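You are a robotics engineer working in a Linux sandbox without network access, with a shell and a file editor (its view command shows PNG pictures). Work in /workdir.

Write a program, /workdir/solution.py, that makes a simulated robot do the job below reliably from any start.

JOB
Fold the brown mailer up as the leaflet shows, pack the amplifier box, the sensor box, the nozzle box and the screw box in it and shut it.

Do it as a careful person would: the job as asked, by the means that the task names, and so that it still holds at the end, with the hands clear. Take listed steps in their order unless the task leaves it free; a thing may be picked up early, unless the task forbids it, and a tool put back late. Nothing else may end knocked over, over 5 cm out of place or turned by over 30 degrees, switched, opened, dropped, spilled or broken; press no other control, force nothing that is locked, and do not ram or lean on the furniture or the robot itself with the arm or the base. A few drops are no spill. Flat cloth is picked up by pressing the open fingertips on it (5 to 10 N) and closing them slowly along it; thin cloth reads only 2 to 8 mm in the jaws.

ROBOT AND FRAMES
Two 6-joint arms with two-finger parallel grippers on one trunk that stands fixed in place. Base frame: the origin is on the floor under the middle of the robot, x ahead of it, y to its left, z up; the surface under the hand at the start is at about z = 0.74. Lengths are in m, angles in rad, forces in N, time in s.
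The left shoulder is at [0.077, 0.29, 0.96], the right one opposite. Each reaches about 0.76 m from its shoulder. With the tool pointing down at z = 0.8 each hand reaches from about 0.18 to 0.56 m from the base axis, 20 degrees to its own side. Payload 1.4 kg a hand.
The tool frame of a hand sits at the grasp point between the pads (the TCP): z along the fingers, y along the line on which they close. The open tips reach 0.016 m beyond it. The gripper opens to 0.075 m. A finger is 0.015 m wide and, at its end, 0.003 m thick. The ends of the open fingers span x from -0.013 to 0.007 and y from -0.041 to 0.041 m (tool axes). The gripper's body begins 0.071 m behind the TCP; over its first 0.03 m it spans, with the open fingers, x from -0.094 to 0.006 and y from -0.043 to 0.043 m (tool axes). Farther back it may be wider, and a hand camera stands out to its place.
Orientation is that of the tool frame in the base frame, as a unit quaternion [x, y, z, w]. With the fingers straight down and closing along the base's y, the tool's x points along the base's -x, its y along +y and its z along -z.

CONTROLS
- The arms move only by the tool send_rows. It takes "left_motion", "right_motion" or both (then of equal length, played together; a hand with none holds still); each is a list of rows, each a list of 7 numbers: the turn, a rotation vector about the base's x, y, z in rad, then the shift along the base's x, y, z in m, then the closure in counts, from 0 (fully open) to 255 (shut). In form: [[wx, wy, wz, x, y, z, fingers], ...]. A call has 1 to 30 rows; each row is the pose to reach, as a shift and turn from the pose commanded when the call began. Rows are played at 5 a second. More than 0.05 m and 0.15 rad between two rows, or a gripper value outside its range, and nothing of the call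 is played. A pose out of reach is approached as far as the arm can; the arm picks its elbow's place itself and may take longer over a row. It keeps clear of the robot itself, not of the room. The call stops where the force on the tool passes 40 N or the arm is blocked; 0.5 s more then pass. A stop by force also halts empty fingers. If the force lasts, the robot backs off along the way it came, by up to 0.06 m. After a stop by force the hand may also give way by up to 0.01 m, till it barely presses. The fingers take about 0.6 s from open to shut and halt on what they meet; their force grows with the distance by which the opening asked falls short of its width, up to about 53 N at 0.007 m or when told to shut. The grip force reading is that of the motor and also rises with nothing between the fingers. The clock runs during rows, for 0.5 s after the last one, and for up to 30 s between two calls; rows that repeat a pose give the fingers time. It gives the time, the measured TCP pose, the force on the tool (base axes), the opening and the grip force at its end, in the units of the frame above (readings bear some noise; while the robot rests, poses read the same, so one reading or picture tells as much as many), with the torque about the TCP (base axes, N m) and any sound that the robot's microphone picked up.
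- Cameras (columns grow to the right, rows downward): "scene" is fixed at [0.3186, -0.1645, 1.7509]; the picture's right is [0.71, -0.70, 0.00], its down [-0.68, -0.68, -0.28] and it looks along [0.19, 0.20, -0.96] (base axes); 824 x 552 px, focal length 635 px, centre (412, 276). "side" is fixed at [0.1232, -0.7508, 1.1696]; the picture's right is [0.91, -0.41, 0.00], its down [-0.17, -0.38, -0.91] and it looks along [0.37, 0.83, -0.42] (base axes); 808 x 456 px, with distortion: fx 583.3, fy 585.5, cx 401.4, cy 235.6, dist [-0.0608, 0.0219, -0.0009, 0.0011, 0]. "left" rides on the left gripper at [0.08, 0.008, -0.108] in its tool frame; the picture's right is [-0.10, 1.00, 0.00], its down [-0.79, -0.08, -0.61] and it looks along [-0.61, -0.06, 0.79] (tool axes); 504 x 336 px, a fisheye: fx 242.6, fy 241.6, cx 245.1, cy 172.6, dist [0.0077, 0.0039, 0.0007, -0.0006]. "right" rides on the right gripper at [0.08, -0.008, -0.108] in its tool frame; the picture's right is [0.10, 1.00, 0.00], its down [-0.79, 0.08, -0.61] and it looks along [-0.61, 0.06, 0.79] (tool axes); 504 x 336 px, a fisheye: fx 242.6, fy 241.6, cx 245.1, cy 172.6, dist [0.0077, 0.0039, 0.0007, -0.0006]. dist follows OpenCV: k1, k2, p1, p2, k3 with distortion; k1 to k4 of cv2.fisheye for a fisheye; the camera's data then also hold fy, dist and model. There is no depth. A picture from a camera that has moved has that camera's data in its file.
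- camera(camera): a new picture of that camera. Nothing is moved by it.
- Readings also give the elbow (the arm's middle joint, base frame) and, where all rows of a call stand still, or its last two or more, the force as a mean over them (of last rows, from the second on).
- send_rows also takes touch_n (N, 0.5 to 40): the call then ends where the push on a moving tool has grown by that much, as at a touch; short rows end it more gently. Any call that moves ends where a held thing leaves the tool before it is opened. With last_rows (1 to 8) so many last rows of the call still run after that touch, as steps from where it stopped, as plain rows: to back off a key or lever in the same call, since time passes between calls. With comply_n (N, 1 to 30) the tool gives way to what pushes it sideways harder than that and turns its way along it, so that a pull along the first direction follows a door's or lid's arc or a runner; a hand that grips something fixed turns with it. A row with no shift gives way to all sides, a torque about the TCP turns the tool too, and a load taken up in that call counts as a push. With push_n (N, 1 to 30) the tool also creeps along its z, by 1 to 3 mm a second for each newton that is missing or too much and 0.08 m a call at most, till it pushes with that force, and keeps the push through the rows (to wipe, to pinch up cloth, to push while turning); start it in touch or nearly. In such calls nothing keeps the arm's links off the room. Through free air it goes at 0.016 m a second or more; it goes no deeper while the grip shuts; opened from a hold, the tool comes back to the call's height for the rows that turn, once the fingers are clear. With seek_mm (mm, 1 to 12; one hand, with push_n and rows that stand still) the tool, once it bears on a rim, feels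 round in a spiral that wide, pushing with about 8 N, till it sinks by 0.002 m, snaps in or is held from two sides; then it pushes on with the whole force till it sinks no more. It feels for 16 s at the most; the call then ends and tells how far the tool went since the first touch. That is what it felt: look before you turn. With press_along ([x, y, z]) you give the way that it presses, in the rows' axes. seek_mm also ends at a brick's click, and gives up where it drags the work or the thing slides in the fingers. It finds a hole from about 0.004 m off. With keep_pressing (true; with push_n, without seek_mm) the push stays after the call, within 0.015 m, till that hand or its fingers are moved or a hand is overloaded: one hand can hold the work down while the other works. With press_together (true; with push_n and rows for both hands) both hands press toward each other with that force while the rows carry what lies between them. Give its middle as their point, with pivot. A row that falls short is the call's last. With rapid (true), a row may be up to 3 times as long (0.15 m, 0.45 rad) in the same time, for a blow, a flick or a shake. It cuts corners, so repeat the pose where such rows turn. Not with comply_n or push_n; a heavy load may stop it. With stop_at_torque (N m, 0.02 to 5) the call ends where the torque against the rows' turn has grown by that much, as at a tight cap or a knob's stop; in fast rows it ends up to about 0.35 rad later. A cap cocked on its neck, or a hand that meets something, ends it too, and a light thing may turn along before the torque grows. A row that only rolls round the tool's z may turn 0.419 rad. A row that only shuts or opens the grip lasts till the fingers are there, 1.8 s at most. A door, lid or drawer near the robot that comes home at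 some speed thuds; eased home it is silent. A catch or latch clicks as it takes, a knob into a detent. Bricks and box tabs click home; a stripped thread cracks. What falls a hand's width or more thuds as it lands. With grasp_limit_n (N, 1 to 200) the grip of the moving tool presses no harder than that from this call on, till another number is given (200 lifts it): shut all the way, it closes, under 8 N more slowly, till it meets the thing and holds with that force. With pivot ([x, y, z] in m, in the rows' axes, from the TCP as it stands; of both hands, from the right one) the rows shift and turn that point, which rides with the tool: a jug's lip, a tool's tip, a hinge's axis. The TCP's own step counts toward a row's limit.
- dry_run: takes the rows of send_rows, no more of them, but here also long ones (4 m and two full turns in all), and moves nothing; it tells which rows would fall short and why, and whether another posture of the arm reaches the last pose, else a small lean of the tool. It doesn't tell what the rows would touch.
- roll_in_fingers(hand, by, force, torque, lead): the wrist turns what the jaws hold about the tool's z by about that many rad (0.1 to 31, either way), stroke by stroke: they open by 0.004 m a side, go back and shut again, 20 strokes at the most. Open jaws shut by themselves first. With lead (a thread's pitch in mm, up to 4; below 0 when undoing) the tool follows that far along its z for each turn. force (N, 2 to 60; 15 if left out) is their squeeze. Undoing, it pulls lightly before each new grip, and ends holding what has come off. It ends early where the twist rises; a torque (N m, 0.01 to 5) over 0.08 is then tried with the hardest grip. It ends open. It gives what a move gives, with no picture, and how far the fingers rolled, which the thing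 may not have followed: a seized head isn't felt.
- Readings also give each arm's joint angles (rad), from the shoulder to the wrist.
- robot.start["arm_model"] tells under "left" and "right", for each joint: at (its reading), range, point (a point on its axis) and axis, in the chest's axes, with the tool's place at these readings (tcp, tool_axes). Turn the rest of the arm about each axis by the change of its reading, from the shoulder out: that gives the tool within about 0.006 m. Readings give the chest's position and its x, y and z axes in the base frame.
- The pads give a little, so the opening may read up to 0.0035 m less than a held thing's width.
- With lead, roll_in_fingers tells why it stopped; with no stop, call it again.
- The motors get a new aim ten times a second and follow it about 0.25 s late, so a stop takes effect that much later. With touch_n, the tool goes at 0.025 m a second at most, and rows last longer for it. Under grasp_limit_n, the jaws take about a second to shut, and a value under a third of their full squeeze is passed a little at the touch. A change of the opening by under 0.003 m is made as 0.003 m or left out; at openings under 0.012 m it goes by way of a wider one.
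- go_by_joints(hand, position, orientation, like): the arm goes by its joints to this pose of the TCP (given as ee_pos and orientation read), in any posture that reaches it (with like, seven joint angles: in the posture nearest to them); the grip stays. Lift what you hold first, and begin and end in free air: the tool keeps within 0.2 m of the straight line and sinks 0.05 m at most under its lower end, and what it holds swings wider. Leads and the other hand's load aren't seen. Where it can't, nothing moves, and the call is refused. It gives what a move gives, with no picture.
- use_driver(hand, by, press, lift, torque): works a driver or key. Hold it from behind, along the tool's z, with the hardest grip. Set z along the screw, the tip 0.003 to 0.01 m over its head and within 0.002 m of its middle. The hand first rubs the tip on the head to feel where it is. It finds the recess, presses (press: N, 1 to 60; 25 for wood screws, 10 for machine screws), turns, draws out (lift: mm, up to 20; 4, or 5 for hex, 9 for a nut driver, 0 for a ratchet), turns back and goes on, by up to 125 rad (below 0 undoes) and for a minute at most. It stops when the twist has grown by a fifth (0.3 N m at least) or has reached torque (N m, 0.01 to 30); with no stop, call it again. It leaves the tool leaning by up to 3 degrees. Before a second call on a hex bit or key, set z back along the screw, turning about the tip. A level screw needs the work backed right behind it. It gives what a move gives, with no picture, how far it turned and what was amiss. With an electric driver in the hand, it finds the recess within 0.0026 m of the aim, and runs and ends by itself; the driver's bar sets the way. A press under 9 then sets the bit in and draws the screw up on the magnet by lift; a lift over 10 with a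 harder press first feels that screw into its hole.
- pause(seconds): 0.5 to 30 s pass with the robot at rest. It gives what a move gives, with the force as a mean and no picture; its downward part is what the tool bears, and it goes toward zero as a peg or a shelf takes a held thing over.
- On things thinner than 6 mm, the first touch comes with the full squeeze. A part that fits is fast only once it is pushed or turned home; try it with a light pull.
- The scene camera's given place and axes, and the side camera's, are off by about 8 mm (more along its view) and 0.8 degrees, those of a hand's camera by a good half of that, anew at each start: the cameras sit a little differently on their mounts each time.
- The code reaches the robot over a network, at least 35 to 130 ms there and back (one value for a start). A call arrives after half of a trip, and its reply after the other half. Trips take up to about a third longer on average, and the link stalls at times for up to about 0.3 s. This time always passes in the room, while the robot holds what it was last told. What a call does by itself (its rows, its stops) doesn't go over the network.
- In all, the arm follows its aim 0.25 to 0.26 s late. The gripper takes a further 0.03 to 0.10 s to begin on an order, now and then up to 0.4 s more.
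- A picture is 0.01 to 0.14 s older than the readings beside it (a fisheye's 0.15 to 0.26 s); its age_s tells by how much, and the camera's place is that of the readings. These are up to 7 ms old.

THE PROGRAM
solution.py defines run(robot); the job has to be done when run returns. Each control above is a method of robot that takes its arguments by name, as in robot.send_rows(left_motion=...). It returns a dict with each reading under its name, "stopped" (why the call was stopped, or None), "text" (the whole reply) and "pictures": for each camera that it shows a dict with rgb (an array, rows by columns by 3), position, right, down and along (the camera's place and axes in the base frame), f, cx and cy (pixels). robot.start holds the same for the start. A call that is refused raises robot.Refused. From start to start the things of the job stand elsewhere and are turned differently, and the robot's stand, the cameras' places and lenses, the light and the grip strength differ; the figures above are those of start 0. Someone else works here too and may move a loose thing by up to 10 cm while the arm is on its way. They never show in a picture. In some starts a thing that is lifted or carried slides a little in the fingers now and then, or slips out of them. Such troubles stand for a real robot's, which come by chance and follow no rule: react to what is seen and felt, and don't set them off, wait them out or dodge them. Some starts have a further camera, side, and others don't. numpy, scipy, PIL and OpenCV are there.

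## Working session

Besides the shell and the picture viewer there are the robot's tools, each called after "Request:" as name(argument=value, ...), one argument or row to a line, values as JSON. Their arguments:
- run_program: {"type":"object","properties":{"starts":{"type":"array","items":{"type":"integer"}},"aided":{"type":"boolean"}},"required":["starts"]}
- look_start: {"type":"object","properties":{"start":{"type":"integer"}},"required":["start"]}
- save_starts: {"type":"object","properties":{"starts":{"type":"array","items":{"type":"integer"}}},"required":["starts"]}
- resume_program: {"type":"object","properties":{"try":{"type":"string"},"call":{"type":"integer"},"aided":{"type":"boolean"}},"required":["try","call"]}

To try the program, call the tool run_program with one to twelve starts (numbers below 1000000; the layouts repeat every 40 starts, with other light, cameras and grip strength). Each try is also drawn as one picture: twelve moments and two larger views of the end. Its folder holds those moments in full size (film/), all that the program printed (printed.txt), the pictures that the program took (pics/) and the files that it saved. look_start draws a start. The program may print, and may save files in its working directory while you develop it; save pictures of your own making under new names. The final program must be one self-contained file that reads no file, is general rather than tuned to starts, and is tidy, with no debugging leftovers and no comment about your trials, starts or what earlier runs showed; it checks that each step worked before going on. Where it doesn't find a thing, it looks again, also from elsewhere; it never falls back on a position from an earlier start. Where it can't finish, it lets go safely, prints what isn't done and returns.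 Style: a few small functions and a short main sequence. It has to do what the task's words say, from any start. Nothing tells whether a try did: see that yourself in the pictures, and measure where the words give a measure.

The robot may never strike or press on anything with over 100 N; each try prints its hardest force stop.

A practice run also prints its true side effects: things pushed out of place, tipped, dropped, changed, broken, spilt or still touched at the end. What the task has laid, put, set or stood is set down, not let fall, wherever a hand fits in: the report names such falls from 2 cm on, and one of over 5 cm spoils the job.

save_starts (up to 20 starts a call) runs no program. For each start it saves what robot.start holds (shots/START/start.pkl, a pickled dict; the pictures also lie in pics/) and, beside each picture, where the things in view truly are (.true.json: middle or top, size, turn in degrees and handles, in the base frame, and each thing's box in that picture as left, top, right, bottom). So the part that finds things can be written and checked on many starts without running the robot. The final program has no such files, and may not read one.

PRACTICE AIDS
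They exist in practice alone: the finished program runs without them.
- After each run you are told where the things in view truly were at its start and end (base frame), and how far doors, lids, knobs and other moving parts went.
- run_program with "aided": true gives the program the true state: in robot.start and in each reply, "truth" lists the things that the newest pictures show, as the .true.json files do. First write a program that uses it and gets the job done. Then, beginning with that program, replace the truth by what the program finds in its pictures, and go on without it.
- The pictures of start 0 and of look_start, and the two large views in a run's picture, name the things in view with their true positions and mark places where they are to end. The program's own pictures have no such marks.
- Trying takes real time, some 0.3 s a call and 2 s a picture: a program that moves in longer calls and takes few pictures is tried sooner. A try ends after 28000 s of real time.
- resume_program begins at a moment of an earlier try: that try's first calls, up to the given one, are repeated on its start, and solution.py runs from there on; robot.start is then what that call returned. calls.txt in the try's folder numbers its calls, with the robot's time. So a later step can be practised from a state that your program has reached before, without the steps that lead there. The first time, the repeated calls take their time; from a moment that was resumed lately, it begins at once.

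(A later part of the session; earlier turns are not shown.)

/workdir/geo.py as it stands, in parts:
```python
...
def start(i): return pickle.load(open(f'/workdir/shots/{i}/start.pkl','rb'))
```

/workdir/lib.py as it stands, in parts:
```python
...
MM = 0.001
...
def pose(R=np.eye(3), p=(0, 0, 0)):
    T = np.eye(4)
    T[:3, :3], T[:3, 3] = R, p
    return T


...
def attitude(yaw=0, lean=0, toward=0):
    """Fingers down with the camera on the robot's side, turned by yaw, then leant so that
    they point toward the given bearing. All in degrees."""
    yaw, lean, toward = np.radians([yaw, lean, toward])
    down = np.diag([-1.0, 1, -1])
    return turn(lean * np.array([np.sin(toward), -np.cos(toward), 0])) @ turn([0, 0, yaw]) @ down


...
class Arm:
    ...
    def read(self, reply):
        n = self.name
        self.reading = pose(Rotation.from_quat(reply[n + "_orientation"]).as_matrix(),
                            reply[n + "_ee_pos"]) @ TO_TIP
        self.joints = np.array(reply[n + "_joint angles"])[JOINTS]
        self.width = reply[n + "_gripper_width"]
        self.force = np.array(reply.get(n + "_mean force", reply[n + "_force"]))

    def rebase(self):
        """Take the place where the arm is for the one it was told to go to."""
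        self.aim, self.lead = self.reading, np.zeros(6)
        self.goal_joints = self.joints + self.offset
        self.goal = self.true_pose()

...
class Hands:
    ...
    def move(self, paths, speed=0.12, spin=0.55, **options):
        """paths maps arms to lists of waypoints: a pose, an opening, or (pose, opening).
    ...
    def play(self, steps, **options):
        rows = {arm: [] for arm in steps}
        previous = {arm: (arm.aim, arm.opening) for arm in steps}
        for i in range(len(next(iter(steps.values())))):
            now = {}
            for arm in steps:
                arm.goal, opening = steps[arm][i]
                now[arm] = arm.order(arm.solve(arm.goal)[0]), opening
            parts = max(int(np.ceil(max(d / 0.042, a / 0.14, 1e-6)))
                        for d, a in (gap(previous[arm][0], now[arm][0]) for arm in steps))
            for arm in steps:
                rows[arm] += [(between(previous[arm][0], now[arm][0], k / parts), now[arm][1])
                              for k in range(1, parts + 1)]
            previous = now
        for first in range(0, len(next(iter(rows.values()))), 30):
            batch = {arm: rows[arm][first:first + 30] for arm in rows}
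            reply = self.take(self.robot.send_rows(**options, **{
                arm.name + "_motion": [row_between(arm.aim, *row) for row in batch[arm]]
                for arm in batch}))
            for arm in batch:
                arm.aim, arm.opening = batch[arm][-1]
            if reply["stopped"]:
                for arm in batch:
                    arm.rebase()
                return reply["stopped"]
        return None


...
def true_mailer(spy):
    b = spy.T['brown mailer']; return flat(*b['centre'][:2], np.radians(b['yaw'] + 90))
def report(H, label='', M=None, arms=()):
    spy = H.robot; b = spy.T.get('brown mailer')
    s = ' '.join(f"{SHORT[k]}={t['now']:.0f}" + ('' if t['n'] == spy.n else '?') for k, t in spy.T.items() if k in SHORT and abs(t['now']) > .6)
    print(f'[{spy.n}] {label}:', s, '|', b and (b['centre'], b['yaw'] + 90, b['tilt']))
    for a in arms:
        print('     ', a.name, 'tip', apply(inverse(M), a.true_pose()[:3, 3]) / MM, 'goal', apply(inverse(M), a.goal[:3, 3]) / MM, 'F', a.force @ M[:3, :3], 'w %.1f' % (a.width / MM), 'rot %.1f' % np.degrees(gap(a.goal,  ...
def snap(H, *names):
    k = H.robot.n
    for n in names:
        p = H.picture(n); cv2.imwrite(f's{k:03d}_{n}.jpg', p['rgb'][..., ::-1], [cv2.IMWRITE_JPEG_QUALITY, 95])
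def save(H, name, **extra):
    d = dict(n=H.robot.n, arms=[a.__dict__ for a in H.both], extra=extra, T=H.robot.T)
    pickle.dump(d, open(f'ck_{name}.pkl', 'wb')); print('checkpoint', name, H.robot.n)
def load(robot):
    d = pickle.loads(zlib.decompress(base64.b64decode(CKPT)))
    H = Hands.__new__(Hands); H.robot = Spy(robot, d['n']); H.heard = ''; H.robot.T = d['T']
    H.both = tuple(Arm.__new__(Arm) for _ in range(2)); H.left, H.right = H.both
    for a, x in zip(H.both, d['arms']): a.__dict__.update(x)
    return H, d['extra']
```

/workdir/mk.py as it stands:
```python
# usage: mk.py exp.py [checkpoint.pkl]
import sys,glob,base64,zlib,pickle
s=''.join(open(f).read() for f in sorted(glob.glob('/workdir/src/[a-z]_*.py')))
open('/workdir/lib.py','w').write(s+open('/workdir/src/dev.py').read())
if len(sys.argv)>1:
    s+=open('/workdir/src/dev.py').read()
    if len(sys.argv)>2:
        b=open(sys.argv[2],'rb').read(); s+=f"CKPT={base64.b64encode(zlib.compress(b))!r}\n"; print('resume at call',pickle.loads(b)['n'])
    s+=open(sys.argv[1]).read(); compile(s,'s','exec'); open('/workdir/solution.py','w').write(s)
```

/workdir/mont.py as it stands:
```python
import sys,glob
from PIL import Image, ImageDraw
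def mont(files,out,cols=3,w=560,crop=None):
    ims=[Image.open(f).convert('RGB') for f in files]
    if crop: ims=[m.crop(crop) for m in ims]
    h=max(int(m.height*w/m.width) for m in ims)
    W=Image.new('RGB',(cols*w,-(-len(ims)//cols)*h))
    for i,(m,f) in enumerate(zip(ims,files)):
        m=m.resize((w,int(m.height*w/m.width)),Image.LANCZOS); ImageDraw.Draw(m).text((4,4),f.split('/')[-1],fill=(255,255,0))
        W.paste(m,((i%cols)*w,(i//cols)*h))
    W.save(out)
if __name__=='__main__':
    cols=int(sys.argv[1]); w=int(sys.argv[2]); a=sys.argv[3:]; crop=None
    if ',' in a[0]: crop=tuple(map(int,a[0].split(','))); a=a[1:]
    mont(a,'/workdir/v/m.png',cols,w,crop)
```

```bash
cd /workdir; cat src/c_vision.py src/d_calib.py
```

```text
# ---------------------------------------------------------------- cameras

class View:
    """A picture with its camera's lens and pose."""

    def __init__(self, data, T=None):
        self.data, self.rgb = data, data["rgb"]
        self.given = pose(square(np.c_[data["right"], data["down"], data["along"]]), data["position"])
        self.T = self.given if T is None else T
        colour = self.rgb.astype(np.float32) + 8
        self.grey = cv2.GaussianBlur(colour.mean(2), (0, 0), 0.6)
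        self.brown = cv2.GaussianBlur((colour[..., 0] - colour[..., 2]) / colour.sum(2), (0, 0), 0.7)

    def project(self, points, T=None):
        x, y, z = np.moveaxis(apply(inverse(self.T if T is None else T), points), -1, 0)
        d = self.data
        if d.get("model") == "fisheye":
            r = np.hypot(x, y) + 1e-12
            angle = np.arctan2(r, z)
            scale = angle * np.polyval(np.r_[d["dist"][::-1], 1], angle ** 2) / r
            a, b = x * scale, y * scale
        else:
            a, b = x / np.maximum(z, 0.01), y / np.maximum(z, 0.01)
            if "dist" in d:
                k1, k2, p1, p2, k3 = d["dist"]
                r2 = np.minimum(a * a + b * b, 2)
                scale = np.polyval([k3, k2, k1, 1], r2)
                a, b = (a * scale + 2 * p1 * a * b + p2 * (r2 + 2 * a * a),
                        b * scale + p1 * (r2 + 2 * b * b) + 2 * p2 * a * b)
        return np.stack([d["cx"] + d["f"] * a, d["cy"] + d.get("fy", d["f"]) * b], -1)

    def inside(self, pixels, border=3):
        height, width = self.grey.shape
        return ((pixels > border) & (pixels < [width - border, height - border])).all(-1)

    def sample(self, image, pixels):
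        return map_coordinates(image, [pixels[..., 1] - 0.5, pixels[..., 0] - 0.5], order=1, mode="nearest")

    def plan(self, image, xs, ys, z=TABLE):
        """The picture as seen from straight above, on a level plane: rows are x, columns y."""
        x, y = np.meshgrid(xs, ys, indexing="ij")
        pixels = (self.project(np.stack([x, y, np.full_like(x, z)], -1)) - 0.5).astype(np.float32)
        return cv2.remap(image, pixels[..., 0], pixels[..., 1], cv2.INTER_LINEAR)


def nudge(T, x):
    return pose(turn(x[:3]) @ T[:3, :3], T[:3, 3] + x[3:])


# ---------------------------------------------------------------- the flat blank

HALF_OUTLINE = MM * np.array([
    (-101.5, 0), (-104, 6.5), (-111.7, 9.5), (-111.7, 90), (-110, 90), (-108, 116), (-94, 140.5),
    (-61, 140.5), (-57, 136), (-57, 91.5), (-55.3, 91.5), (-55.3, 152.5), (-51.5, 153),
    (-48.8, 214.5), (-37, 214.5), (-37, 217.5), (-21, 217.5), (-21, 214.5), (21, 214.5),
    (21, 217.5), (37, 217.5), (37, 214.5), (48.8, 214.5), (51.5, 153), (55.3, 152.5),
    (55.3, 91.5), (57, 91.5), (57, 136), (61, 140.5), (94, 140.5), (108, 116), (110, 90),
    (112, 90), (112, 83), (114.5, 83), (117, 94), (122, 104), (131, 114), (143, 123), (159, 132),
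    (194, 132), (209.5, 84.5), (217, 83), (217, 78.5), (250, 78.5), (263.5, 73), (270, 58), (270, 0)])
OUTLINE = np.r_[HALF_OUTLINE, HALF_OUTLINE[-2:0:-1] * [1, -1]]


def within(polygon, point):
    """How far a point lies inside a polygon; below zero outside."""
    return cv2.pointPolygonTest(np.float32(polygon / MM), tuple(map(float, point / MM)), True) * MM


def rim_points(polygon, step=0.004):
    """Points along a polygon's longer sides, with their outward normals."""
    found = []
    for a, b in zip(polygon, np.roll(polygon, -1, 0)):
        length, along = np.linalg.norm(b - a), unit(b - a)
        normal = np.array([-along[1], along[0]])
        if length > 0.012:
            found += [np.r_[a + along * t, normal] for t in np.arange(0.003, length - 0.002, step)]
    found = np.array([f for f in found if within(polygon, f[:2] + 0.006 * f[2:]) < -0.003])
    return found[:, :2], found[:, 2:]


RIM, RIM_NORMALS = rim_points(OUTLINE)


def rim_hits(view, camera, reach):
    """Where brown ends near the blank's outline, for a camera pose in the blank's frame."""
    facing = ((camera[:2, 3] - RIM) * RIM_NORMALS).sum(1) > 0
    points = np.c_[RIM, np.where(facing, 0.0005, CARD)]
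    pixels = view.project(points, camera)
    out = np.c_[RIM_NORMALS, np.zeros(len(RIM))] * MM
    along = view.project(points + np.cross(out, [0, 0, 1]), camera) - pixels
    normals = along[:, ::-1] * [1, -1] / np.linalg.norm(along, axis=1)[:, None]
    normals *= np.sign((normals * (view.project(points + out, camera) - pixels)).sum(1))[:, None]
    offsets = np.arange(-reach - 2, reach + 2.01, 0.25)
    line = pixels[:, None] + normals[:, None] * offsets[None, :, None]
    brown, grey = view.sample(view.brown, line), view.sample(view.grey, line)
    fall = (brown[:, :-16] - brown[:, 16:] > 0.07) & (grey[:, 16:] > 0.6 * grey[:, :-16])
    slope = (brown[:, 5:-11] - brown[:, 11:-5]) * fall
    good = (slope.max(1) > 0) & view.inside(pixels)
    hits = pixels + normals * offsets[slope.argmax(1) + 8][:, None]
    return points[good], hits[good], normals[good]


def fit_outline(view, camera, place, size, reaches):
    """Fit the numbers x so that the outline, seen from place(camera, x), lies on the picture's.
    Returns the camera's pose in the blank's frame and how many points agree."""
    for reach in reaches:
        points, hits, normals = rim_hits(view, camera, reach)
        if len(points) < 30:
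            return camera, 0
        fit = least_squares(lambda x: ((view.project(points, place(camera, x)) - hits) * normals).sum(1),
                            np.zeros(size), loss="cauchy", f_scale=max(0.5, reach / 5), x_scale="jac")
        camera = place(camera, fit.x)
    return camera, int((np.abs(fit.fun) < 1).sum())


def slide(camera, x):
    return pose(turn([0, 0, x[2]]), [x[0], x[1], 0]) @ camera


def find_blank(view):
    """The flat blank's pose in a picture from above, or None."""
    cell, half = 0.004, 72
    xs, ys = np.arange(-0.15, 1.0, cell), np.arange(-0.7, 0.7, cell)
    bright = view.grey > 0.45 * np.median(view.grey[view.grey > np.percentile(view.grey, 50)])
    brown = view.plan(np.clip((view.brown - 0.09) / 0.05, -1, 1).astype(np.float32) * bright, xs, ys)
    best = -np.inf, None
    for yaw in np.radians(np.arange(0, 360, 4)):
        shape = np.zeros((2 * half + 1,) * 2, np.float32)
        corners = OUTLINE @ turn([0, 0, yaw])[:2, :2].T / cell + half
        cv2.fillPoly(shape, [np.int32(np.round(corners[:, ::-1]))], 1)
        shape = 2 * shape - cv2.dilate(shape, np.ones((13, 13)))
        _, score, _, (j, i) = cv2.minMaxLoc(cv2.matchTemplate(brown, shape, cv2.TM_CCORR))
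        if score > best[0]:
            best = score, flat(xs[i + half], ys[j + half], yaw)
    camera, agree = fit_outline(view, inverse(best[1]) @ view.T, slide, 3, (10, 6, 4))
    return view.T @ inverse(camera) if agree > 60 else None


# ---------------------------------------------------------------- calibration

APEX = np.array([0.0045, 0.0025, 0.0])
LOOKS = [(0, 0, 0, 30, 40), (50, 35, -60, 0, 90), (-40, 30, -120, 20, 100), (-75, 45, -90, -10, 60),
         (-30, 40, -20, -30, -20), (40, 25, 30, -20, -40), (85, 15, -90, 10, -10), (0, 40, -70, 50, -30),
         (-55, 10, 60, -10, 110), (20, 20, 150, 0, 130)]


def rest_pose(arm):
    return pose(attitude(), [0.24, 0.44 * arm.side, 0.95])


def park(hands, *arms):
    """Lift the hands and take them aside, out of the cameras' way."""
    arms = arms or hands.both
    hands.move({arm: [shifted(arm.goal, [0, 0, max(0.0, 0.92 - arm.goal[2, 3])]), rest_pose(arm)]
                for arm in arms}, speed=0.2)


def find_apex(views, guess):
    """The pixel of a fingertip's point, which stays dark in all of a hand's pictures."""
    grey = np.median([v.grey for v in views], 0)
    column, row = np.int32(guess)
    patch = cv2.resize(grey[row - 16:row + 20, column - 16:column + 16], None, fx=8, fy=8,
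                       interpolation=cv2.INTER_CUBIC)
    dark = patch < (np.percentile(patch, 4) + np.percentile(patch, 70)) / 2
    _, labels, stats, _ = cv2.connectedComponentsWithStats(np.uint8(dark))
    rows, columns = np.nonzero(labels == 1 + stats[1:, cv2.CC_STAT_AREA].argmax())
    top = rows < rows.min() + 12
    return np.array([column - 16 + (columns[top].mean() + 0.5) / 8, row - 16 + rows.min() / 8])


def fit_lens(views, nominal):
    """The hand camera's true pose on the hand, from where it sees the open fingertips."""
    tips = np.array([APEX * [1, s, 1] + [0, s * OPEN / 2, 0] for s in (-1, 1)])
    seen = np.array([find_apex(views, p) for p in views[0].project(tips, nominal)])
    fit = least_squares(lambda x: np.r_[(views[0].project(tips, nudge(nominal, x)) - seen).ravel() / 0.3,
                                        x[:3] / 0.004, x[3:] / 0.003], np.zeros(6))
    return nudge(nominal, fit.x)


def look_poses(arm, blank):
    """Varied poses from which the hand's camera sees the blank."""
    for yaw, lean, toward, dx, dy in LOOKS:
        place = [min(blank[0, 3], 0.44) + dx * MM, blank[1, 3] + dy * MM * arm.side, TABLE + 0.09]
        for back in np.arange(0, 0.13, 0.02):
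            T = pose(attitude(yaw * arm.side, lean, toward * arm.side),
                     place + back * np.array([-0.5, arm.side, 0]))
            if arm.solve(T, arm.home, margin=0.08)[1] < MM:
                yield T
                break


def survey(hands, arm, blank):
    """Look at the blank from many postures. Returns the joints and camera pose for each."""
    views, shots, lags = [], [], []
    friction, arm.friction = arm.friction, np.zeros(6)
    for T in look_poses(arm, blank):
        before = arm.goal_joints
        try:
            hands.jump(arm, T)
        except hands.robot.Refused:
            arm.goal_joints = before
            continue
        view = View(hands.picture(arm.name))
        views.append(view)
        lags.append(arm.goal_joints - arm.offset - arm.joints)
        nominal = inverse(arm.reading) @ view.given
        guess = inverse(blank) @ view.given
        if shots:
            guess = inverse(blank) @ drift @ view.given
        camera, agree = fit_outline(view, guess, slide, 3, (30, 18))
        camera, agree = fit_outline(view, camera, nudge, 6, (14, 8, 4, 3, 2))
        if agree > 90:
            shots.append((arm.joints, camera))
            drift = blank @ camera @ inverse(view.given)
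    if len(shots) < 4:
        raise Failed(f"the {arm.name} camera did not see the blank often enough")
    arm.friction = 0.9 * (friction + 2 * np.median(np.abs(lags), 0)) / 3
    arm.lens = fit_lens(views, nominal)
    return shots


def fit_arms(arms, shots, blank):
    """Fit both arms' joint offsets and the blank's pose to the surveys."""
    def residuals(x):
        place = flat(*x[:3])
        out = [(x[:3] - start) / [0.02, 0.02, 0.05]]
        for arm, e in zip(arms, x[3:].reshape(2, -1)):
            out += [e[:6] / 0.025, e[6:9] / 0.002, e[9:12] / 0.005, e[12:] / 0.0007]
            for joints, camera in shots[arm]:
                seen = place @ camera @ inverse(arm.lens) @ pose(turn(e[9:12]), e[12:])
                told = shifted(arm.chain(joints + e[:6])[0], e[6:9])
                out += [(seen[:3, 3] - told[:3, 3]) / 0.0011, turn_of(seen[:3, :3] @ told[:3, :3].T) / 0.006]
        return np.concatenate(out)

    start = np.r_[blank[:2, 3], yaw_of(blank)]
    x = least_squares(residuals, np.r_[start, np.zeros(30)], loss="soft_l1", f_scale=1.5).x
    for arm, e in zip(arms, x[3:].reshape(2, -1)):
        arm.goal_joints = arm.goal_joints - arm.offset + e[:6]
        arm.offset, arm.base = e[:6], e[6:9]
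        arm.lens = inverse(pose(turn(e[9:12]), e[12:])) @ arm.lens
        arm.goal = arm.forward(arm.goal_joints)
    return flat(*x[:3])


def calibrate(hands):
    """Use the blank as a target to correct the arms and the scene camera.
    Returns the blank's pose and the scene camera's."""
    for arm in hands.both:
        hands.jump(arm, rest_pose(arm))
    scene = View(hands.picture("scene"))
    blank = find_blank(scene)
    if blank is None:
        raise Failed("the blank was not found")
    shots = {}
    for arm in hands.both:
        shots[arm] = survey(hands, arm, blank)
        hands.jump(arm, rest_pose(arm))
    true_blank = fit_arms(hands.both, shots, blank)
    camera, _ = fit_outline(scene, inverse(blank) @ scene.T, nudge, 6, (4, 3, 2))
    return true_blank, true_blank @ camera
```

Request:
resume_program(
  try="010_start8",
  call=68,
  aided=true,
)

```text
start 8: the program ran to its end; ended at 119 s after 30 calls; force stops 0; side effects: parcel is still touched; picture: runs/012_start8/film.png
truly, at the start (base frame, m): brown mailer middle [0.401, 0.007, 0.741], turned -88.0 degrees; amplifier box middle [0.462, 0.265, 0.749], turned 133.0 degrees; brown mailer inside top [0.405, 0.007, 0.743], turned -88.0 degrees; sensor box middle [0.324, 0.325, 0.749], turned 123.0 degrees; nozzle box middle [0.532, -0.334, 0.749], turned -128.0 degrees; screw box middle [0.513, -0.239, 0.749], turned -66.0 degrees; brown mailer left front ear middle [0.315, 0.118, 0.741], turned to -0.0 degrees (shut 90.0, open 0.0); brown mailer left wall top middle [0.396, 0.162, 0.741], turned to 0.0 degrees (shut 90.0, open 0.0); brown mailer left inner wall middle [0.395, 0.194, 0.741], turned to 0.0 degrees (shut 90.0, open 0.0); brown mailer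 left outer wall middle [0.397, 0.13, 0.741], turned to -0.0 degrees (shut 90.0, open 0.0); brown mailer front wall middle [0.318, 0.005, 0.741], turned to 0.0 degrees (shut 90.0, open 0.0); brown mailer left back ear middle [0.479, 0.123, 0.741], turned to 0.0 degrees (shut 90.0, open 0.0); brown mailer back wall middle [0.484, 0.01, 0.741], turned to -0.0 degrees (shut 90.0, open 0.0); blue t-shirt middle [0.478, -0.602, 0.73], its own corners (two of the hem, then the upper outer ends) [[0.555, -0.418, 0.722], [0.627, -0.493, 0.722], [0.454, -0.602, 0.733], [0.508, -0.618, 0.729]], the middle of its top edge [0.684, -0.715, 0.732], 29% lying open; brown mailer right front ear middle [0.322, -0.109, 0.741], turned to -0.0 degrees (shut 90.0, open 0.0); brown mailer left lid wing middle [0.562, 0.115, 0.741], turned to 0.0 degrees (shut 90.0, open 0.0)
truly, at the end (base frame, m): brown mailer middle [0.354, 0.011, 0.741], turned -89.0 degrees; amplifier box middle [0.462, 0.265, 0.749], turned 133.0 degrees; brown mailer inside top [0.358, 0.011, 0.743], turned -89.0 degrees; sensor box middle [0.324, 0.325, 0.749], turned 123.0 degrees; nozzle box middle [0.532, -0.334, 0.749], turned -128.0 degrees; screw box middle [0.513, -0.239, 0.749], turned -66.0 degrees; brown mailer right outer wall middle [0.357, -0.112, 0.742], turned to 0.0 degrees (shut 90.0, open 0.0); brown mailer right back ear middle [0.438, -0.101, 0.742], turned to 0.0 degrees (shut 90.0, open 0.0); brown mailer right wall top middle [0.357, -0.144, 0.742], turned to 0.1 degrees (shut 90.0, open 0.0); brown mailer back wall middle [0.437, 0.012, 0.741], turned to 0.0 degrees (shut 90.0, open 0.0); brown mailer left front ear middle [0.27, 0.123, 0.742], turned to 0.0 degrees (shut 90.0, open 0.0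); brown mailer right front ear middle [0.275, -0.104, 0.742], turned to 0.0 degrees (shut 90.0, open 0.0); brown mailer right inner wall middle [0.358, -0.176, 0.742], turned to 0.2 degrees (shut 90.0, open 0.0); brown mailer front wall middle [0.272, 0.009, 0.742], turned to 0.1 degrees (shut 90.0, open 0.0); brown mailer right lid wing middle [0.521, -0.089, 0.742], turned to 0.1 degrees (shut 90.0, open 0.0); brown mailer left outer wall middle [0.352, 0.133, 0.742], turned to 0.1 degrees (shut 90.0, open 0.0)
truly, parts that move: brown mailer left front ear turns from 90 (shut) to 0 (open) degrees: -0 at the start, -0 to 0.1 on the way, 0 at the end; brown mailer left wall top turns from 90 (shut) to 0 (open) degrees: 0 at the start, 0 to 0 on the way, 0 at the end; brown mailer left inner wall turns from 90 (shut) to 0 (open) degrees: 0 at the start, 0 to 0 on the way, 0 at the end; brown mailer left outer wall turns from 90 (shut) to 0 (open) degrees: -0 at the start, -0 to 0.1 on the way, 0.1 at the end; brown mailer front wall turns from 90 (shut) to 0 (open) degrees: 0 at the start, 0 to 0.1 on the way, 0.1 at the end; brown mailer left back ear turns from 90 (shut) to 0 (open) degrees: 0 at the start, 0 to 0 on the way, 0 at the end; brown mailer back wall turns from 90 (shut) to 0 (open) degrees: -0 at the start, -0 to -0 on the way, 0 at the end; brown mailer right front ear turns from 90 (shut) to 0 (open) degrees: -0 at the start, -0 to -0 on the way, 0 at the end
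[70] hold:  | ([0.354, 0.009, 0.741], 1.0, 0)
      right tip [ 23.3 -63.   -1.2] goal [ 25. -65. -25.] F [-3.5 -4.9 13.8] w 0.0 rot 2.7
  TXT 71 ["left hand out of reach, approached as far as the arm can: row 1 (row 1: the arm would meet the robot's body; short by 0.01 m and 0.017 rad)"]
[73] under:  | ([0.354, 0.009, 0.741], 1.0, 0)
      left tip [-109.4   86.8   60.9] goal [-106.   70.  -15.] F [-2.2  0.5  0.8] w 0.0 rot 0.8
[74] arc0:  | ([0.354, 0.009, 0.741], 1.0, 0)
      left tip [-103.8   82.6   79.4] goal [-102.    70.     1.5] F [ 0.3 -1.  -3.6] w 0.0 rot 1.2
[75] arc10:  | ([0.354, 0.01, 0.741], 1.0, 0)
      left tip [-102.8   81.8   88.2] goal [-101.3   70.     9.8] F [-0.2 -0.9 -3.4] w 0.0 rot 1.3
[76] arc20:  | ([0.354, 0.01, 0.741], 1.0, 0)
      left tip [-100.7   81.7   96.3] goal [-99.1  70.   17.9] F [-0.7  0.6 -3.4] w 0.0 rot 1.3
[77] arc30:  | ([0.354, 0.01, 0.741], 1.0, 0)
      left tip [-97.   82.2 103.5] goal [-95.6  70.   25.5] F [-0.5 -0.9 -3. ] w 0.0 rot 1.2
[78] arc45:  | ([0.354, 0.01, 0.741], 1.0, 0)
      left tip [-89.1  83.6 113.6] goal [-87.9  70.   35.4] F [-0.5  0.3 -2. ] w 0.0 rot 1.3
[81] back from 45:  | ([0.354, 0.01, 0.741], 1.0, 0)
[82] to 70:  | ([0.354, 0.01, 0.741], 1.0, 0)
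      left tip [-70.9  82.3 124.5] goal [-69.7  70.   44.7] F [-2.   1.4 -2.3] w 0.0 rot 1.5
[83]    released:  | ([0.354, 0.01, 0.741], 1.0, 0)
[84] to 90:  | ([0.354, 0.01, 0.741], 1.0, 0)
      left tip [-58.7  86.8 122.2] goal [-54.   70.   47.5] F [-2.5  4.  -1.1] w 0.0 rot 0.6
[87]    released:  | ([0.354, 0.01, 0.741], 1.0, 0)
[88] to 110:  | ([0.354, 0.01, 0.741], 1.0, 0)
      left tip [-42.6  85.8 120.5] goal [-38.3  70.   44.7] F [-4.4  6.1 -0.6] w 0.0 rot 0.6
[89]    released:  | ([0.354, 0.01, 0.741], 1.0, 0)
[90] to 130:  | ([0.354, 0.01, 0.741], 1.0, 0)
      left tip [-28.8  86.8 112.4] goal [-24.4  70.   36.7] F [-4.9  5.4  0.5] w 0.0 rot 0.5
[91]    released:  | ([0.354, 0.01, 0.741], 1.0, 0)
[92] to 150:  | ([0.354, 0.01, 0.741], 1.0, 0)
      left tip [-17.9  86.1 100.7] goal [-14.2  70.   24.5] F [-3.8  3.2  0.5] w 0.0 rot 0.6
[95]    released:  | ([0.354, 0.011, 0.741], 1.0, 0)
[96] 10s:  | ([0.354, 0.011, 0.741], 1.0, 0)
```

View /workdir/start0/pics/000_scene.png

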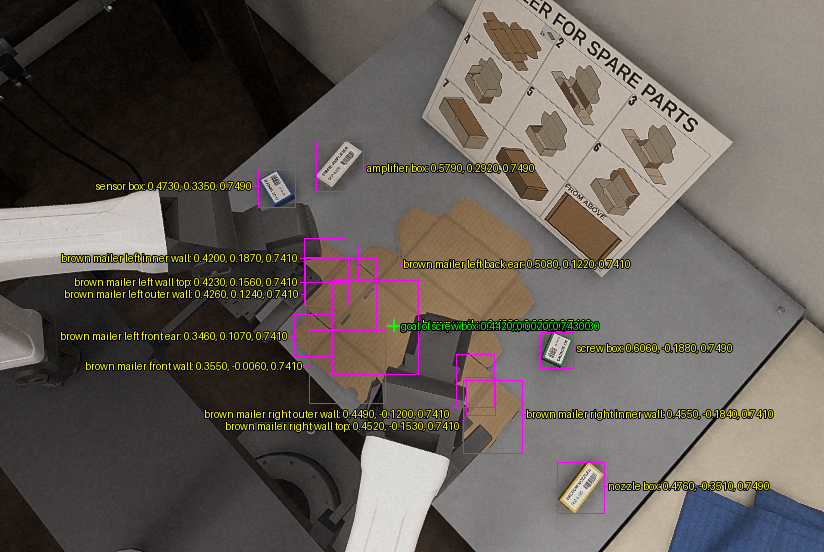

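```bash
cd /workdir; python3 - <<'E'
s=open('src/b_arm.py').read()
s=s.replace('''            if reply["stopped"]:
                for arm in batch:
                    arm.rebase()
                return reply["stopped"]
''','''            short = [arm for arm in batch if arm.name + " hand out of reach" in reply["text"]]
            for arm in batch if reply["stopped"] else short:
                arm.rebase()
            if reply["stopped"] or short:
                return reply["stopped"] or "out of reach"
''')
open('src/b_arm.py','w').write(s)
E
cat > exp.py <<'E'
def run(robot):
    H,X=load(robot); L,R=H.both; M=X['M']
    P=lambda u,v,z,*att,w=0: M@pose(attitude(*att),MM*np.array([u,v,z]))@pose(p=[0,w*MM,0])
    def mv(p,lab,**k):
        H.move(p,**k); report(H,lab,M,list(p))
    ar=(0,25,90)
    al=(-90,40,0)
    print(attitude(*al))
    w=15
    F=lambda u,z: P(u,50,z,*al,w=w)
    H.move({R:[P(25,-65,40,*ar)],L:[(F(-122,50),0.030)]}); mv({R:[P(25,-65,-40,*ar)]},'hold',speed=.05)
    mv({L:[F(-122,-4)]},'down',speed=.04); snap(H,'left')
    for u in (-112,-100,-88):
        mv({L:[F(u,-3)]},f'push{u}',speed=.03)
    snap(H,'left')
    for z in (2,7,12,18,25):
        mv({L:[F(-88,z)]},f'lift{z}',speed=.02)
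    snap(H,'left','side')
    save(H,'lift',M=M)
E
python3 mk.py exp.py runs/007_start8/ck_cal.pkl; python3 -c "
from lib import *
print(attitude(-90,40,0))"
```

```text
resume at call 45
[[-0.   0.8  0.6]
 [ 1.   0.   0. ]
 [-0.   0.6 -0.8]]
```

Request:
resume_program(
  try="007_start8",
  call=45,
  aided=true,
)

```text
start 8: the program ran to its end; ended at 54 s after 15 calls; force stops 0; side effects: parcel right side is still touched; picture: runs/013_start8/film.png
truly, at the start (base frame, m): brown mailer middle [0.401, 0.007, 0.741], turned -88.0 degrees; amplifier box middle [0.462, 0.265, 0.749], turned 133.0 degrees; brown mailer inside top [0.405, 0.007, 0.743], turned -88.0 degrees; sensor box middle [0.324, 0.325, 0.749], turned 123.0 degrees; nozzle box middle [0.532, -0.334, 0.749], turned -128.0 degrees; screw box middle [0.513, -0.239, 0.749], turned -66.0 degrees; brown mailer left front ear middle [0.315, 0.118, 0.741], turned to -0.0 degrees (shut 90.0, open 0.0); brown mailer left wall top middle [0.396, 0.162, 0.741], turned to 0.0 degrees (shut 90.0, open 0.0); brown mailer left inner wall middle [0.395, 0.194, 0.741], turned to 0.0 degrees (shut 90.0, open 0.0); brown mailer left outer wall middle [0.397, 0.13, 0.741], turned to -0.0 degrees (shut 90.0, open 0.0); brown mailer front wall middle [0.318, 0.005, 0.741], turned to 0.0 degrees (shut 90.0, open 0.0); brown mailer left back ear middle [0.479, 0.123, 0.741], turned to 0.0 degrees (shut 90.0, open 0.0); brown mailer back wall middle [0.484, 0.01, 0.741], turned to -0.0 degrees (shut 90.0, open 0.0); blue t-shirt middle [0.478, -0.602, 0.73], its own corners (two of the hem, then the upper outer ends) [[0.555, -0.418, 0.722], [0.627, -0.493, 0.722], [0.454, -0.602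, 0.733], [0.508, -0.618, 0.729]], the middle of its top edge [0.684, -0.715, 0.732], 29% lying open; brown mailer right front ear middle [0.322, -0.109, 0.741], turned to -0.0 degrees (shut 90.0, open 0.0); brown mailer left lid wing middle [0.562, 0.115, 0.741], turned to 0.0 degrees (shut 90.0, open 0.0)
truly, at the end (base frame, m): brown mailer middle [0.421, 0.018, 0.742], turned -97.0 degrees; amplifier box middle [0.466, 0.268, 0.749], turned 139.0 degrees; brown mailer inside top [0.424, 0.018, 0.743], turned -97.0 degrees; sensor box middle [0.324, 0.325, 0.749], turned 123.0 degrees; nozzle box middle [0.532, -0.334, 0.749], turned -128.0 degrees; screw box middle [0.513, -0.239, 0.749], turned -66.0 degrees; brown mailer front wall middle [0.338, 0.028, 0.742], turned to -0.0 degrees (shut 90.0, open 0.0); brown mailer right outer wall middle [0.406, -0.103, 0.741], turned to 0.0 degrees (shut 90.0, open 0.0); brown mailer right back ear middle [0.489, -0.104, 0.742], turned to 0.2 degrees (shut 90.0, open 0.0); brown mailer right wall top middle [0.403, -0.136, 0.741], turned to 0.1 degrees (shut 90.0, open 0.0); brown mailer back wall middle [0.503, 0.009, 0.742], turned to 0.1 degrees (shut 90.0, open 0.0); brown mailer left front ear middle [0.352, 0.14, 0.742], turned to -0.0 degrees (shut 90.0, open 0.0); brown mailer right front ear middle [0.326, -0.085, 0.742], turned to 0.1 degrees (shut 90.0, open 0.0); brown mailer right inner wall middle [0.399, -0.167, 0.742], turned to -0.0 degrees (shut 90.0, open 0.0); brown mailer right lid wing middle [0.573, -0.103, 0.742], turned to 0.1 degrees (shut 90.0, open 0.0); brown mailer left outer wall middle [0.435, 0.14, 0.742], turned to 0.0 degrees (shut 90.0, open 0.0)
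truly, parts that move: brown mailer left front ear turns from 90 (shut) to 0 (open) degrees: -0 at the start, -0 to -0 on the way, -0 at the end; brown mailer left wall top turns from 90 (shut) to 0 (open) degrees: 0 at the start, 0 to 0 on the way, 0 at the end; brown mailer left inner wall turns from 90 (shut) to 0 (open) degrees: 0 at the start, 0 to 0 on the way, 0 at the end; brown mailer left outer wall turns from 90 (shut) to 0 (open) degrees: -0 at the start, -0 to -0 on the way, 0 at the end; brown mailer front wall turns from 90 (shut) to 0 (open) degrees: 0 at the start, 0 to 0 on the way, -0 at the end; brown mailer left back ear turns from 90 (shut) to 0 (open) degrees: 0 at the start, 0 to 0 on the way, 0 at the end; brown mailer back wall turns from 90 (shut) to 0 (open) degrees: -0 at the start, -0 to 0.1 on the way, 0.1 at the end; brown mailer right front ear turns from 90 (shut) to 0 (open) degrees: -0 at the start, -0 to 0.1 on the way, 0.1 at the end
[[-0.   0.8  0.6]
 [ 1.   0.   0. ]
 [-0.   0.6 -0.8]]
[47] hold:  | ([0.401, 0.007, 0.742], 2.0, 0)
      right tip [ 26.2 -65.4  13.8] goal [ 25. -65. -40.] F [-8.7 -7.7 25.1] w 74.5 rot 2.9
  TXT 48 ["left hand out of reach, approached as far as the arm can: row 6 (row 6: the arm would meet the robot's body; short by 0.009 m and 0.0 rad)"]
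[48] down:  | ([0.401, 0.007, 0.742], 2.0, 0)
      left tip [-111.8   51.    21.8] goal [-111.8   51.    21.8] F [-0.5 -0.4  1.7] w 29.2 rot 0.0
  TXT 50 ["left hand out of reach, approached as far as the arm can: row 1 (row 1: the arm would meet the robot's body; short by 0.004 m and 0.0 rad)"]
[50] push-112:  | ([0.401, 0.007, 0.742], 2.0, 0)
      left tip [-110.9   52.6   17.2] goal [-110.9   52.6   17.2] F [-0.3  1.6  2. ] w 29.2 rot 0.0
[51] push-100:  | ([0.412, 0.014, 0.742], -3.0, 0)
      left tip [-87.7  49.5   9.9] goal [-88.5  50.    6.6] F [-4.9  4.7  8.8] w 29.0 rot 1.3
[52] push-88:  | ([0.42, 0.018, 0.742], -7.0, 0)
      left tip [-76.7  52.3  10.3] goal [-76.5  50.    6.6] F [-4.3  1.1  3.9] w 29.0 rot 1.9
[54] lift2:  | ([0.421, 0.018, 0.742], -7.0, 0)
      left tip [-77.   51.7  11. ] goal [-76.5  50.   11.6] F [-1.  -2.2 -2.8] w 29.2 rot 1.7
[55] lift7:  | ([0.421, 0.018, 0.742], -7.0, 0)
      left tip [-74.8  51.2  14. ] goal [-76.5  50.   16.6] F [-0.6 -2.1 -3.8] w 29.2 rot 1.0
[56] lift12:  | ([0.421, 0.018, 0.742], -7.0, 0)
      left tip [-75.   50.   18.3] goal [-76.5  50.   21.6] F [ 1.4 -1.8 -2.7] w 29.2 rot 0.9
[57] lift18:  | ([0.421, 0.018, 0.742], -7.0, 0)
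      left tip [-74.1  49.6  24.7] goal [-76.5  50.   27.6] F [-0.  -3.1 -5.5] w 29.2 rot 0.7
[58] lift25:  | ([0.421, 0.018, 0.742], -7.0, 0)
      left tip [-74.2  49.8  31.9] goal [-76.5  50.   34.6] F [ 0.5 -0.3 -3.7] w 29.2 rot 0.7
checkpoint lift 60
```

```bash
cd /workdir; ls runs/013_start8 runs/013_start8/film; python3 mont.py 2 700 runs/013_start8/s048_left.jpg runs/013_start8/s052_left.jpg runs/013_start8/s058_left.jpg runs/013_start8/s058_side.jpg; python3 - <<'E'
import pickle,numpy as np
np.set_printoptions(precision=3,suppress=True)
d=pickle.load(open('/workdir/shots/8/start.pkl','rb'))
m=d['arm_model']['left']
for k in m: print(k,np.array(m[k]))
E
```

```text
runs/013_start8:
calls.txt
ck_lift.pkl
film
film.png
pics
printed.txt
s048_left.jpg
s052_left.jpg
s058_left.jpg
s058_side.jpg
solution.py

runs/013_start8/film:
00_35s.png
01_35s.png
02_41s.png
03_41s.png
04_41s.png
05_48s.png
06_48s.png
07_54s.png
08_54s.png
09_54s.png
10_54s.png
11_54s.png
at [0.465 0.149 0.    1.51  1.472 1.557 0.462]
range [[-2.583  3.019]
 [-1.536  2.059]
 [ 0.     0.   ]
 [ 0.035  3.054]
 [-1.536  1.536]
 [ 0.035  3.107]
 [-2.059  2.059]]
point [[ 0.06   0.3   -0.041]
 [ 0.078  0.291  0.   ]
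 [ 0.078  0.291  0.   ]
 [ 0.113  0.273  0.261]
 [ 0.336  0.162  0.299]
 [ 0.372  0.144  0.226]
 [ 0.337  0.161  0.19 ]]
axis [[ 0.     0.    -1.   ]
 [ 0.448  0.894  0.   ]
 [ 0.     0.     0.   ]
 [ 0.448  0.894  0.   ]
 [ 0.448  0.894  0.   ]
 [ 0.894 -0.448  0.011]
 [-0.003  0.017  1.   ]]
slides [False False False False False False False]
tcp [0.293 0.159 0.059]
tool_axes [[-1.     0.003 -0.004]
 [ 0.003  1.    -0.017]
 [ 0.003 -0.017 -1.   ]]
```

View /workdir/v/m.png

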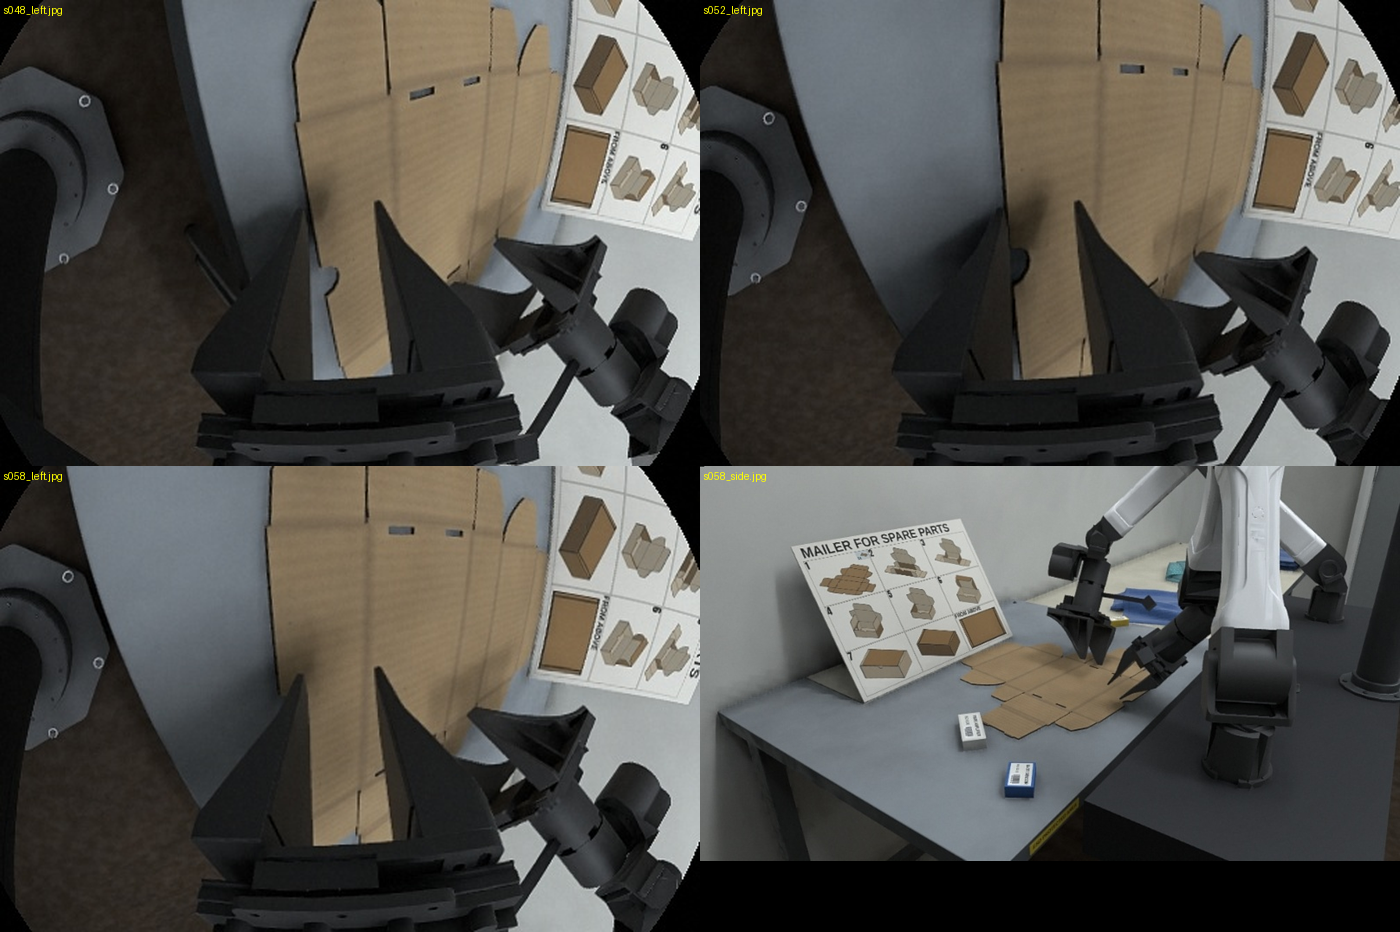

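```bash
cd /workdir
cat > exp.py <<'E'
def run(robot):
    H,X=load(robot); L,R=H.both; M=true_mailer(H.robot); M=X['M']
    P=lambda u,v,z,*att,w=0: M@pose(attitude(*att),MM*np.array([u,v,z]))@pose(p=[0,w*MM,0])
    def mv(p,lab,**k):
        H.move(p,**k); report(H,lab,M,list(p))
    # base finger (+y of tool) at (u,z); tilt a raises the edge finger
    F=lambda u,z,a,o: (P(u,45,z,-90,a,180,w=-o/2),o*MM)
    H.move({L:[F(-42,40,-2,75)]}); mv({L:[F(-42,8,-2,75)]},'hover',speed=.05); snap(H,'left')
    mv({L:[F(-42,-28,-2,75)]},'down',speed=.04); snap(H,'left')
    mv({L:[F(-42,-28,-2,68)]},'close',speed=.04); snap(H,'left')
    for a,o in ((4,65),(10,62),(16,60),(24,58),(32,55)):
        mv({L:[F(-42,-28,a,o)]},f'tilt{a}',spin=.2)
    snap(H,'left','side')
    save(H,'lift',M=M)
    mv({L:[F(-42,-28,32,75)]},f'open',spin=.2)
    snap(H,'left','side')
E
python3 mk.py exp.py runs/007_start8/ck_cal.pkl
```

```text
resume at call 45
```

Request:
resume_program(
  try="007_start8",
  call=45,
  aided=true,
)

```text
start 8: the program ran to its end; ended at 53 s after 17 calls; force stops 0; side effects: parcel is still touched; picture: runs/014_start8/film.png
truly, at the start (base frame, m): brown mailer middle [0.401, 0.007, 0.741], turned -88.0 degrees; amplifier box middle [0.462, 0.265, 0.749], turned 133.0 degrees; brown mailer inside top [0.405, 0.007, 0.743], turned -88.0 degrees; sensor box middle [0.324, 0.325, 0.749], turned 123.0 degrees; nozzle box middle [0.532, -0.334, 0.749], turned -128.0 degrees; screw box middle [0.513, -0.239, 0.749], turned -66.0 degrees; brown mailer left front ear middle [0.315, 0.118, 0.741], turned to -0.0 degrees (shut 90.0, open 0.0); brown mailer left wall top middle [0.396, 0.162, 0.741], turned to 0.0 degrees (shut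 90.0, open 0.0); brown mailer left inner wall middle [0.395, 0.194, 0.741], turned to 0.0 degrees (shut 90.0, open 0.0); brown mailer left outer wall middle [0.397, 0.13, 0.741], turned to -0.0 degrees (shut 90.0, open 0.0); brown mailer front wall middle [0.318, 0.005, 0.741], turned to 0.0 degrees (shut 90.0, open 0.0); brown mailer left back ear middle [0.479, 0.123, 0.741], turned to 0.0 degrees (shut 90.0, open 0.0); brown mailer back wall middle [0.484, 0.01, 0.741], turned to -0.0 degrees (shut 90.0, open 0.0); blue t-shirt middle [0.478, -0.602, 0.73], its own corners (two of the hem, then the upper outer ends) [[0.555, -0.418, 0.722], [0.627, -0.493, 0.722], [0.454, -0.602, 0.733], [0.508, -0.618, 0.729]], the middle of its top edge [0.684, -0.715, 0.732], 29% lying open; brown mailer right front ear middle [0.322, -0.109, 0.741], turned to -0.0 degrees (shut 90.0, open 0.0); brown mailer left lid wing middle [0.562, 0.115, 0.741], turned to 0.0 degrees (shut 90.0, open 0.0)
truly, at the end (base frame, m): brown mailer middle [0.4, 0.007, 0.741], turned -88.0 degrees; amplifier box middle [0.462, 0.265, 0.749], turned 133.0 degrees; brown mailer inside top [0.404, 0.007, 0.743], turned -88.0 degrees; sensor box middle [0.324, 0.325, 0.749], turned 123.0 degrees; nozzle box middle [0.532, -0.334, 0.749], turned -128.0 degrees; screw box middle [0.513, -0.239, 0.749], turned -66.0 degrees; brown mailer front wall middle [0.317, 0.004, 0.742], turned to 0.0 degrees (shut 90.0, open 0.0); brown mailer left front ear middle [0.315, 0.117, 0.742], turned to 0.0 degrees (shut 90.0, open 0.0); brown mailer left outer wall middle [0.396, 0.129, 0.742], turned to 0.1 degrees (shut 90.0, open 0.0); brown mailer left wall top middle [0.395, 0.161, 0.742], turned to -0.0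 degrees (shut 90.0, open 0.0); brown mailer left inner wall middle [0.394, 0.193, 0.742], turned to -0.0 degrees (shut 90.0, open 0.0); brown mailer back wall middle [0.483, 0.009, 0.742], turned to 0.0 degrees (shut 90.0, open 0.0); brown mailer right front ear middle [0.322, -0.11, 0.742], turned to 0.0 degrees (shut 90.0, open 0.0); brown mailer left back ear middle [0.478, 0.123, 0.742], turned to 0.0 degrees (shut 90.0, open 0.0); brown mailer right outer wall middle [0.404, -0.116, 0.742], turned to 0.1 degrees (shut 90.0, open 0.0); brown mailer right wall top middle [0.405, -0.148, 0.742], turned to -0.0 degrees (shut 90.0, open 0.0)
truly, parts that move: brown mailer left front ear turns from 90 (shut) to 0 (open) degrees: -0 at the start, -0 to -0 on the way, 0 at the end; brown mailer left wall top turns from 90 (shut) to 0 (open) degrees: 0 at the start, 0 to 0 on the way, -0 at the end; brown mailer left inner wall turns from 90 (shut) to 0 (open) degrees: 0 at the start, 0 to 0 on the way, -0 at the end; brown mailer left outer wall turns from 90 (shut) to 0 (open) degrees: -0 at the start, -0 to 0.1 on the way, 0.1 at the end; brown mailer front wall turns from 90 (shut) to 0 (open) degrees: 0 at the start, 0 to 6.4 on the way, 0 at the end; brown mailer left back ear turns from 90 (shut) to 0 (open) degrees: 0 at the start, 0 to 0 on the way, 0 at the end; brown mailer back wall turns from 90 (shut) to 0 (open) degrees: -0 at the start, -0 to -0 on the way, 0 at the end; brown mailer right front ear turns from 90 (shut) to 0 (open) degrees: -0 at the start, -0 to -0 on the way, 0 at the end
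[47] hover:  | ([0.401, 0.007, 0.741], 2.0, 0)
      left tip [-81.1  46.    7.3] goal [-79.5  45.    6.7] F [-0.8 -1.2  0.7] w 75.0 rot 0.4
[49] down:  | ([0.401, 0.007, 0.741], 2.0, 0)
      left tip [-80.2  46.1  -2.7] goal [-79.5  45.  -29.3] F [-3.1  3.8 18.3] w 75.0 rot 0.4
[51] close:  | ([0.399, 0.007, 0.741], 2.0, 0)
      left tip [-79.2  46.4  -2.9] goal [-76.   45.  -29.2] F [-6.5  3.3 15.1] w 68.9 rot 1.2
[53] tilt4: F=6 | ([0.399, 0.007, 0.741], 2.0, 0)
      left tip [-79.4  47.    0.4] goal [-74.4  45.  -25.7] F [-7.1  1.5 14.1] w 67.6 rot 1.8
[54] tilt10:  | ([0.401, 0.007, 0.741], 2.0, 0)
      left tip [-77.9  45.6   3.8] goal [-72.5  45.  -22.6] F [-6.2  3.2 14.1] w 60.9 rot 1.7
[55] tilt16:  | ([0.401, 0.007, 0.741], 2.0, 0)
      left tip [-77.4  46.4   7.2] goal [-70.8  45.  -19.7] F [-5.4  3.7 12.1] w 60.9 rot 1.8
[56] tilt24:  | ([0.4, 0.007, 0.741], 2.0, 0)
      left tip [-74.7  46.2  11.1] goal [-68.5  45.  -16.2] F [-5.5  3.1  9.9] w 57.5 rot 2.0
[57] tilt32:  | ([0.4, 0.007, 0.741], 2.0, 0)
      left tip [-72.8  46.9  14.1] goal [-65.3  45.  -13.4] F [-6.8  4.7  9.8] w 54.2 rot 2.3
checkpoint lift 59
[60] open:  | ([0.4, 0.007, 0.741], 2.0, 0)
      left tip [-80.5  44.3  21.1] goal [-73.8  45.   -8.1] F [ 5.  -4.9  7.7] w 74.5 rot 2.4
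```

```bash
cd /workdir; python3 mont.py 3 600 runs/014_start8/s0{47,49,51,57,60}_left.jpg runs/014_start8/s057_side.jpg; grep -n "finger_force" -r runs/014_start8/calls.txt | head -3; sed -n 50,58p runs/014_start8/calls.txt | cut -c1-400
```

```text
50 43.5 s camera
51 44.8 s send_rows
52 44.9 s camera
53 46.0 s send_rows
54 47.7 s send_rows
55 48.9 s send_rows
56 50.2 s send_rows
57 51.6 s send_rows
58 51.6 s camera
```

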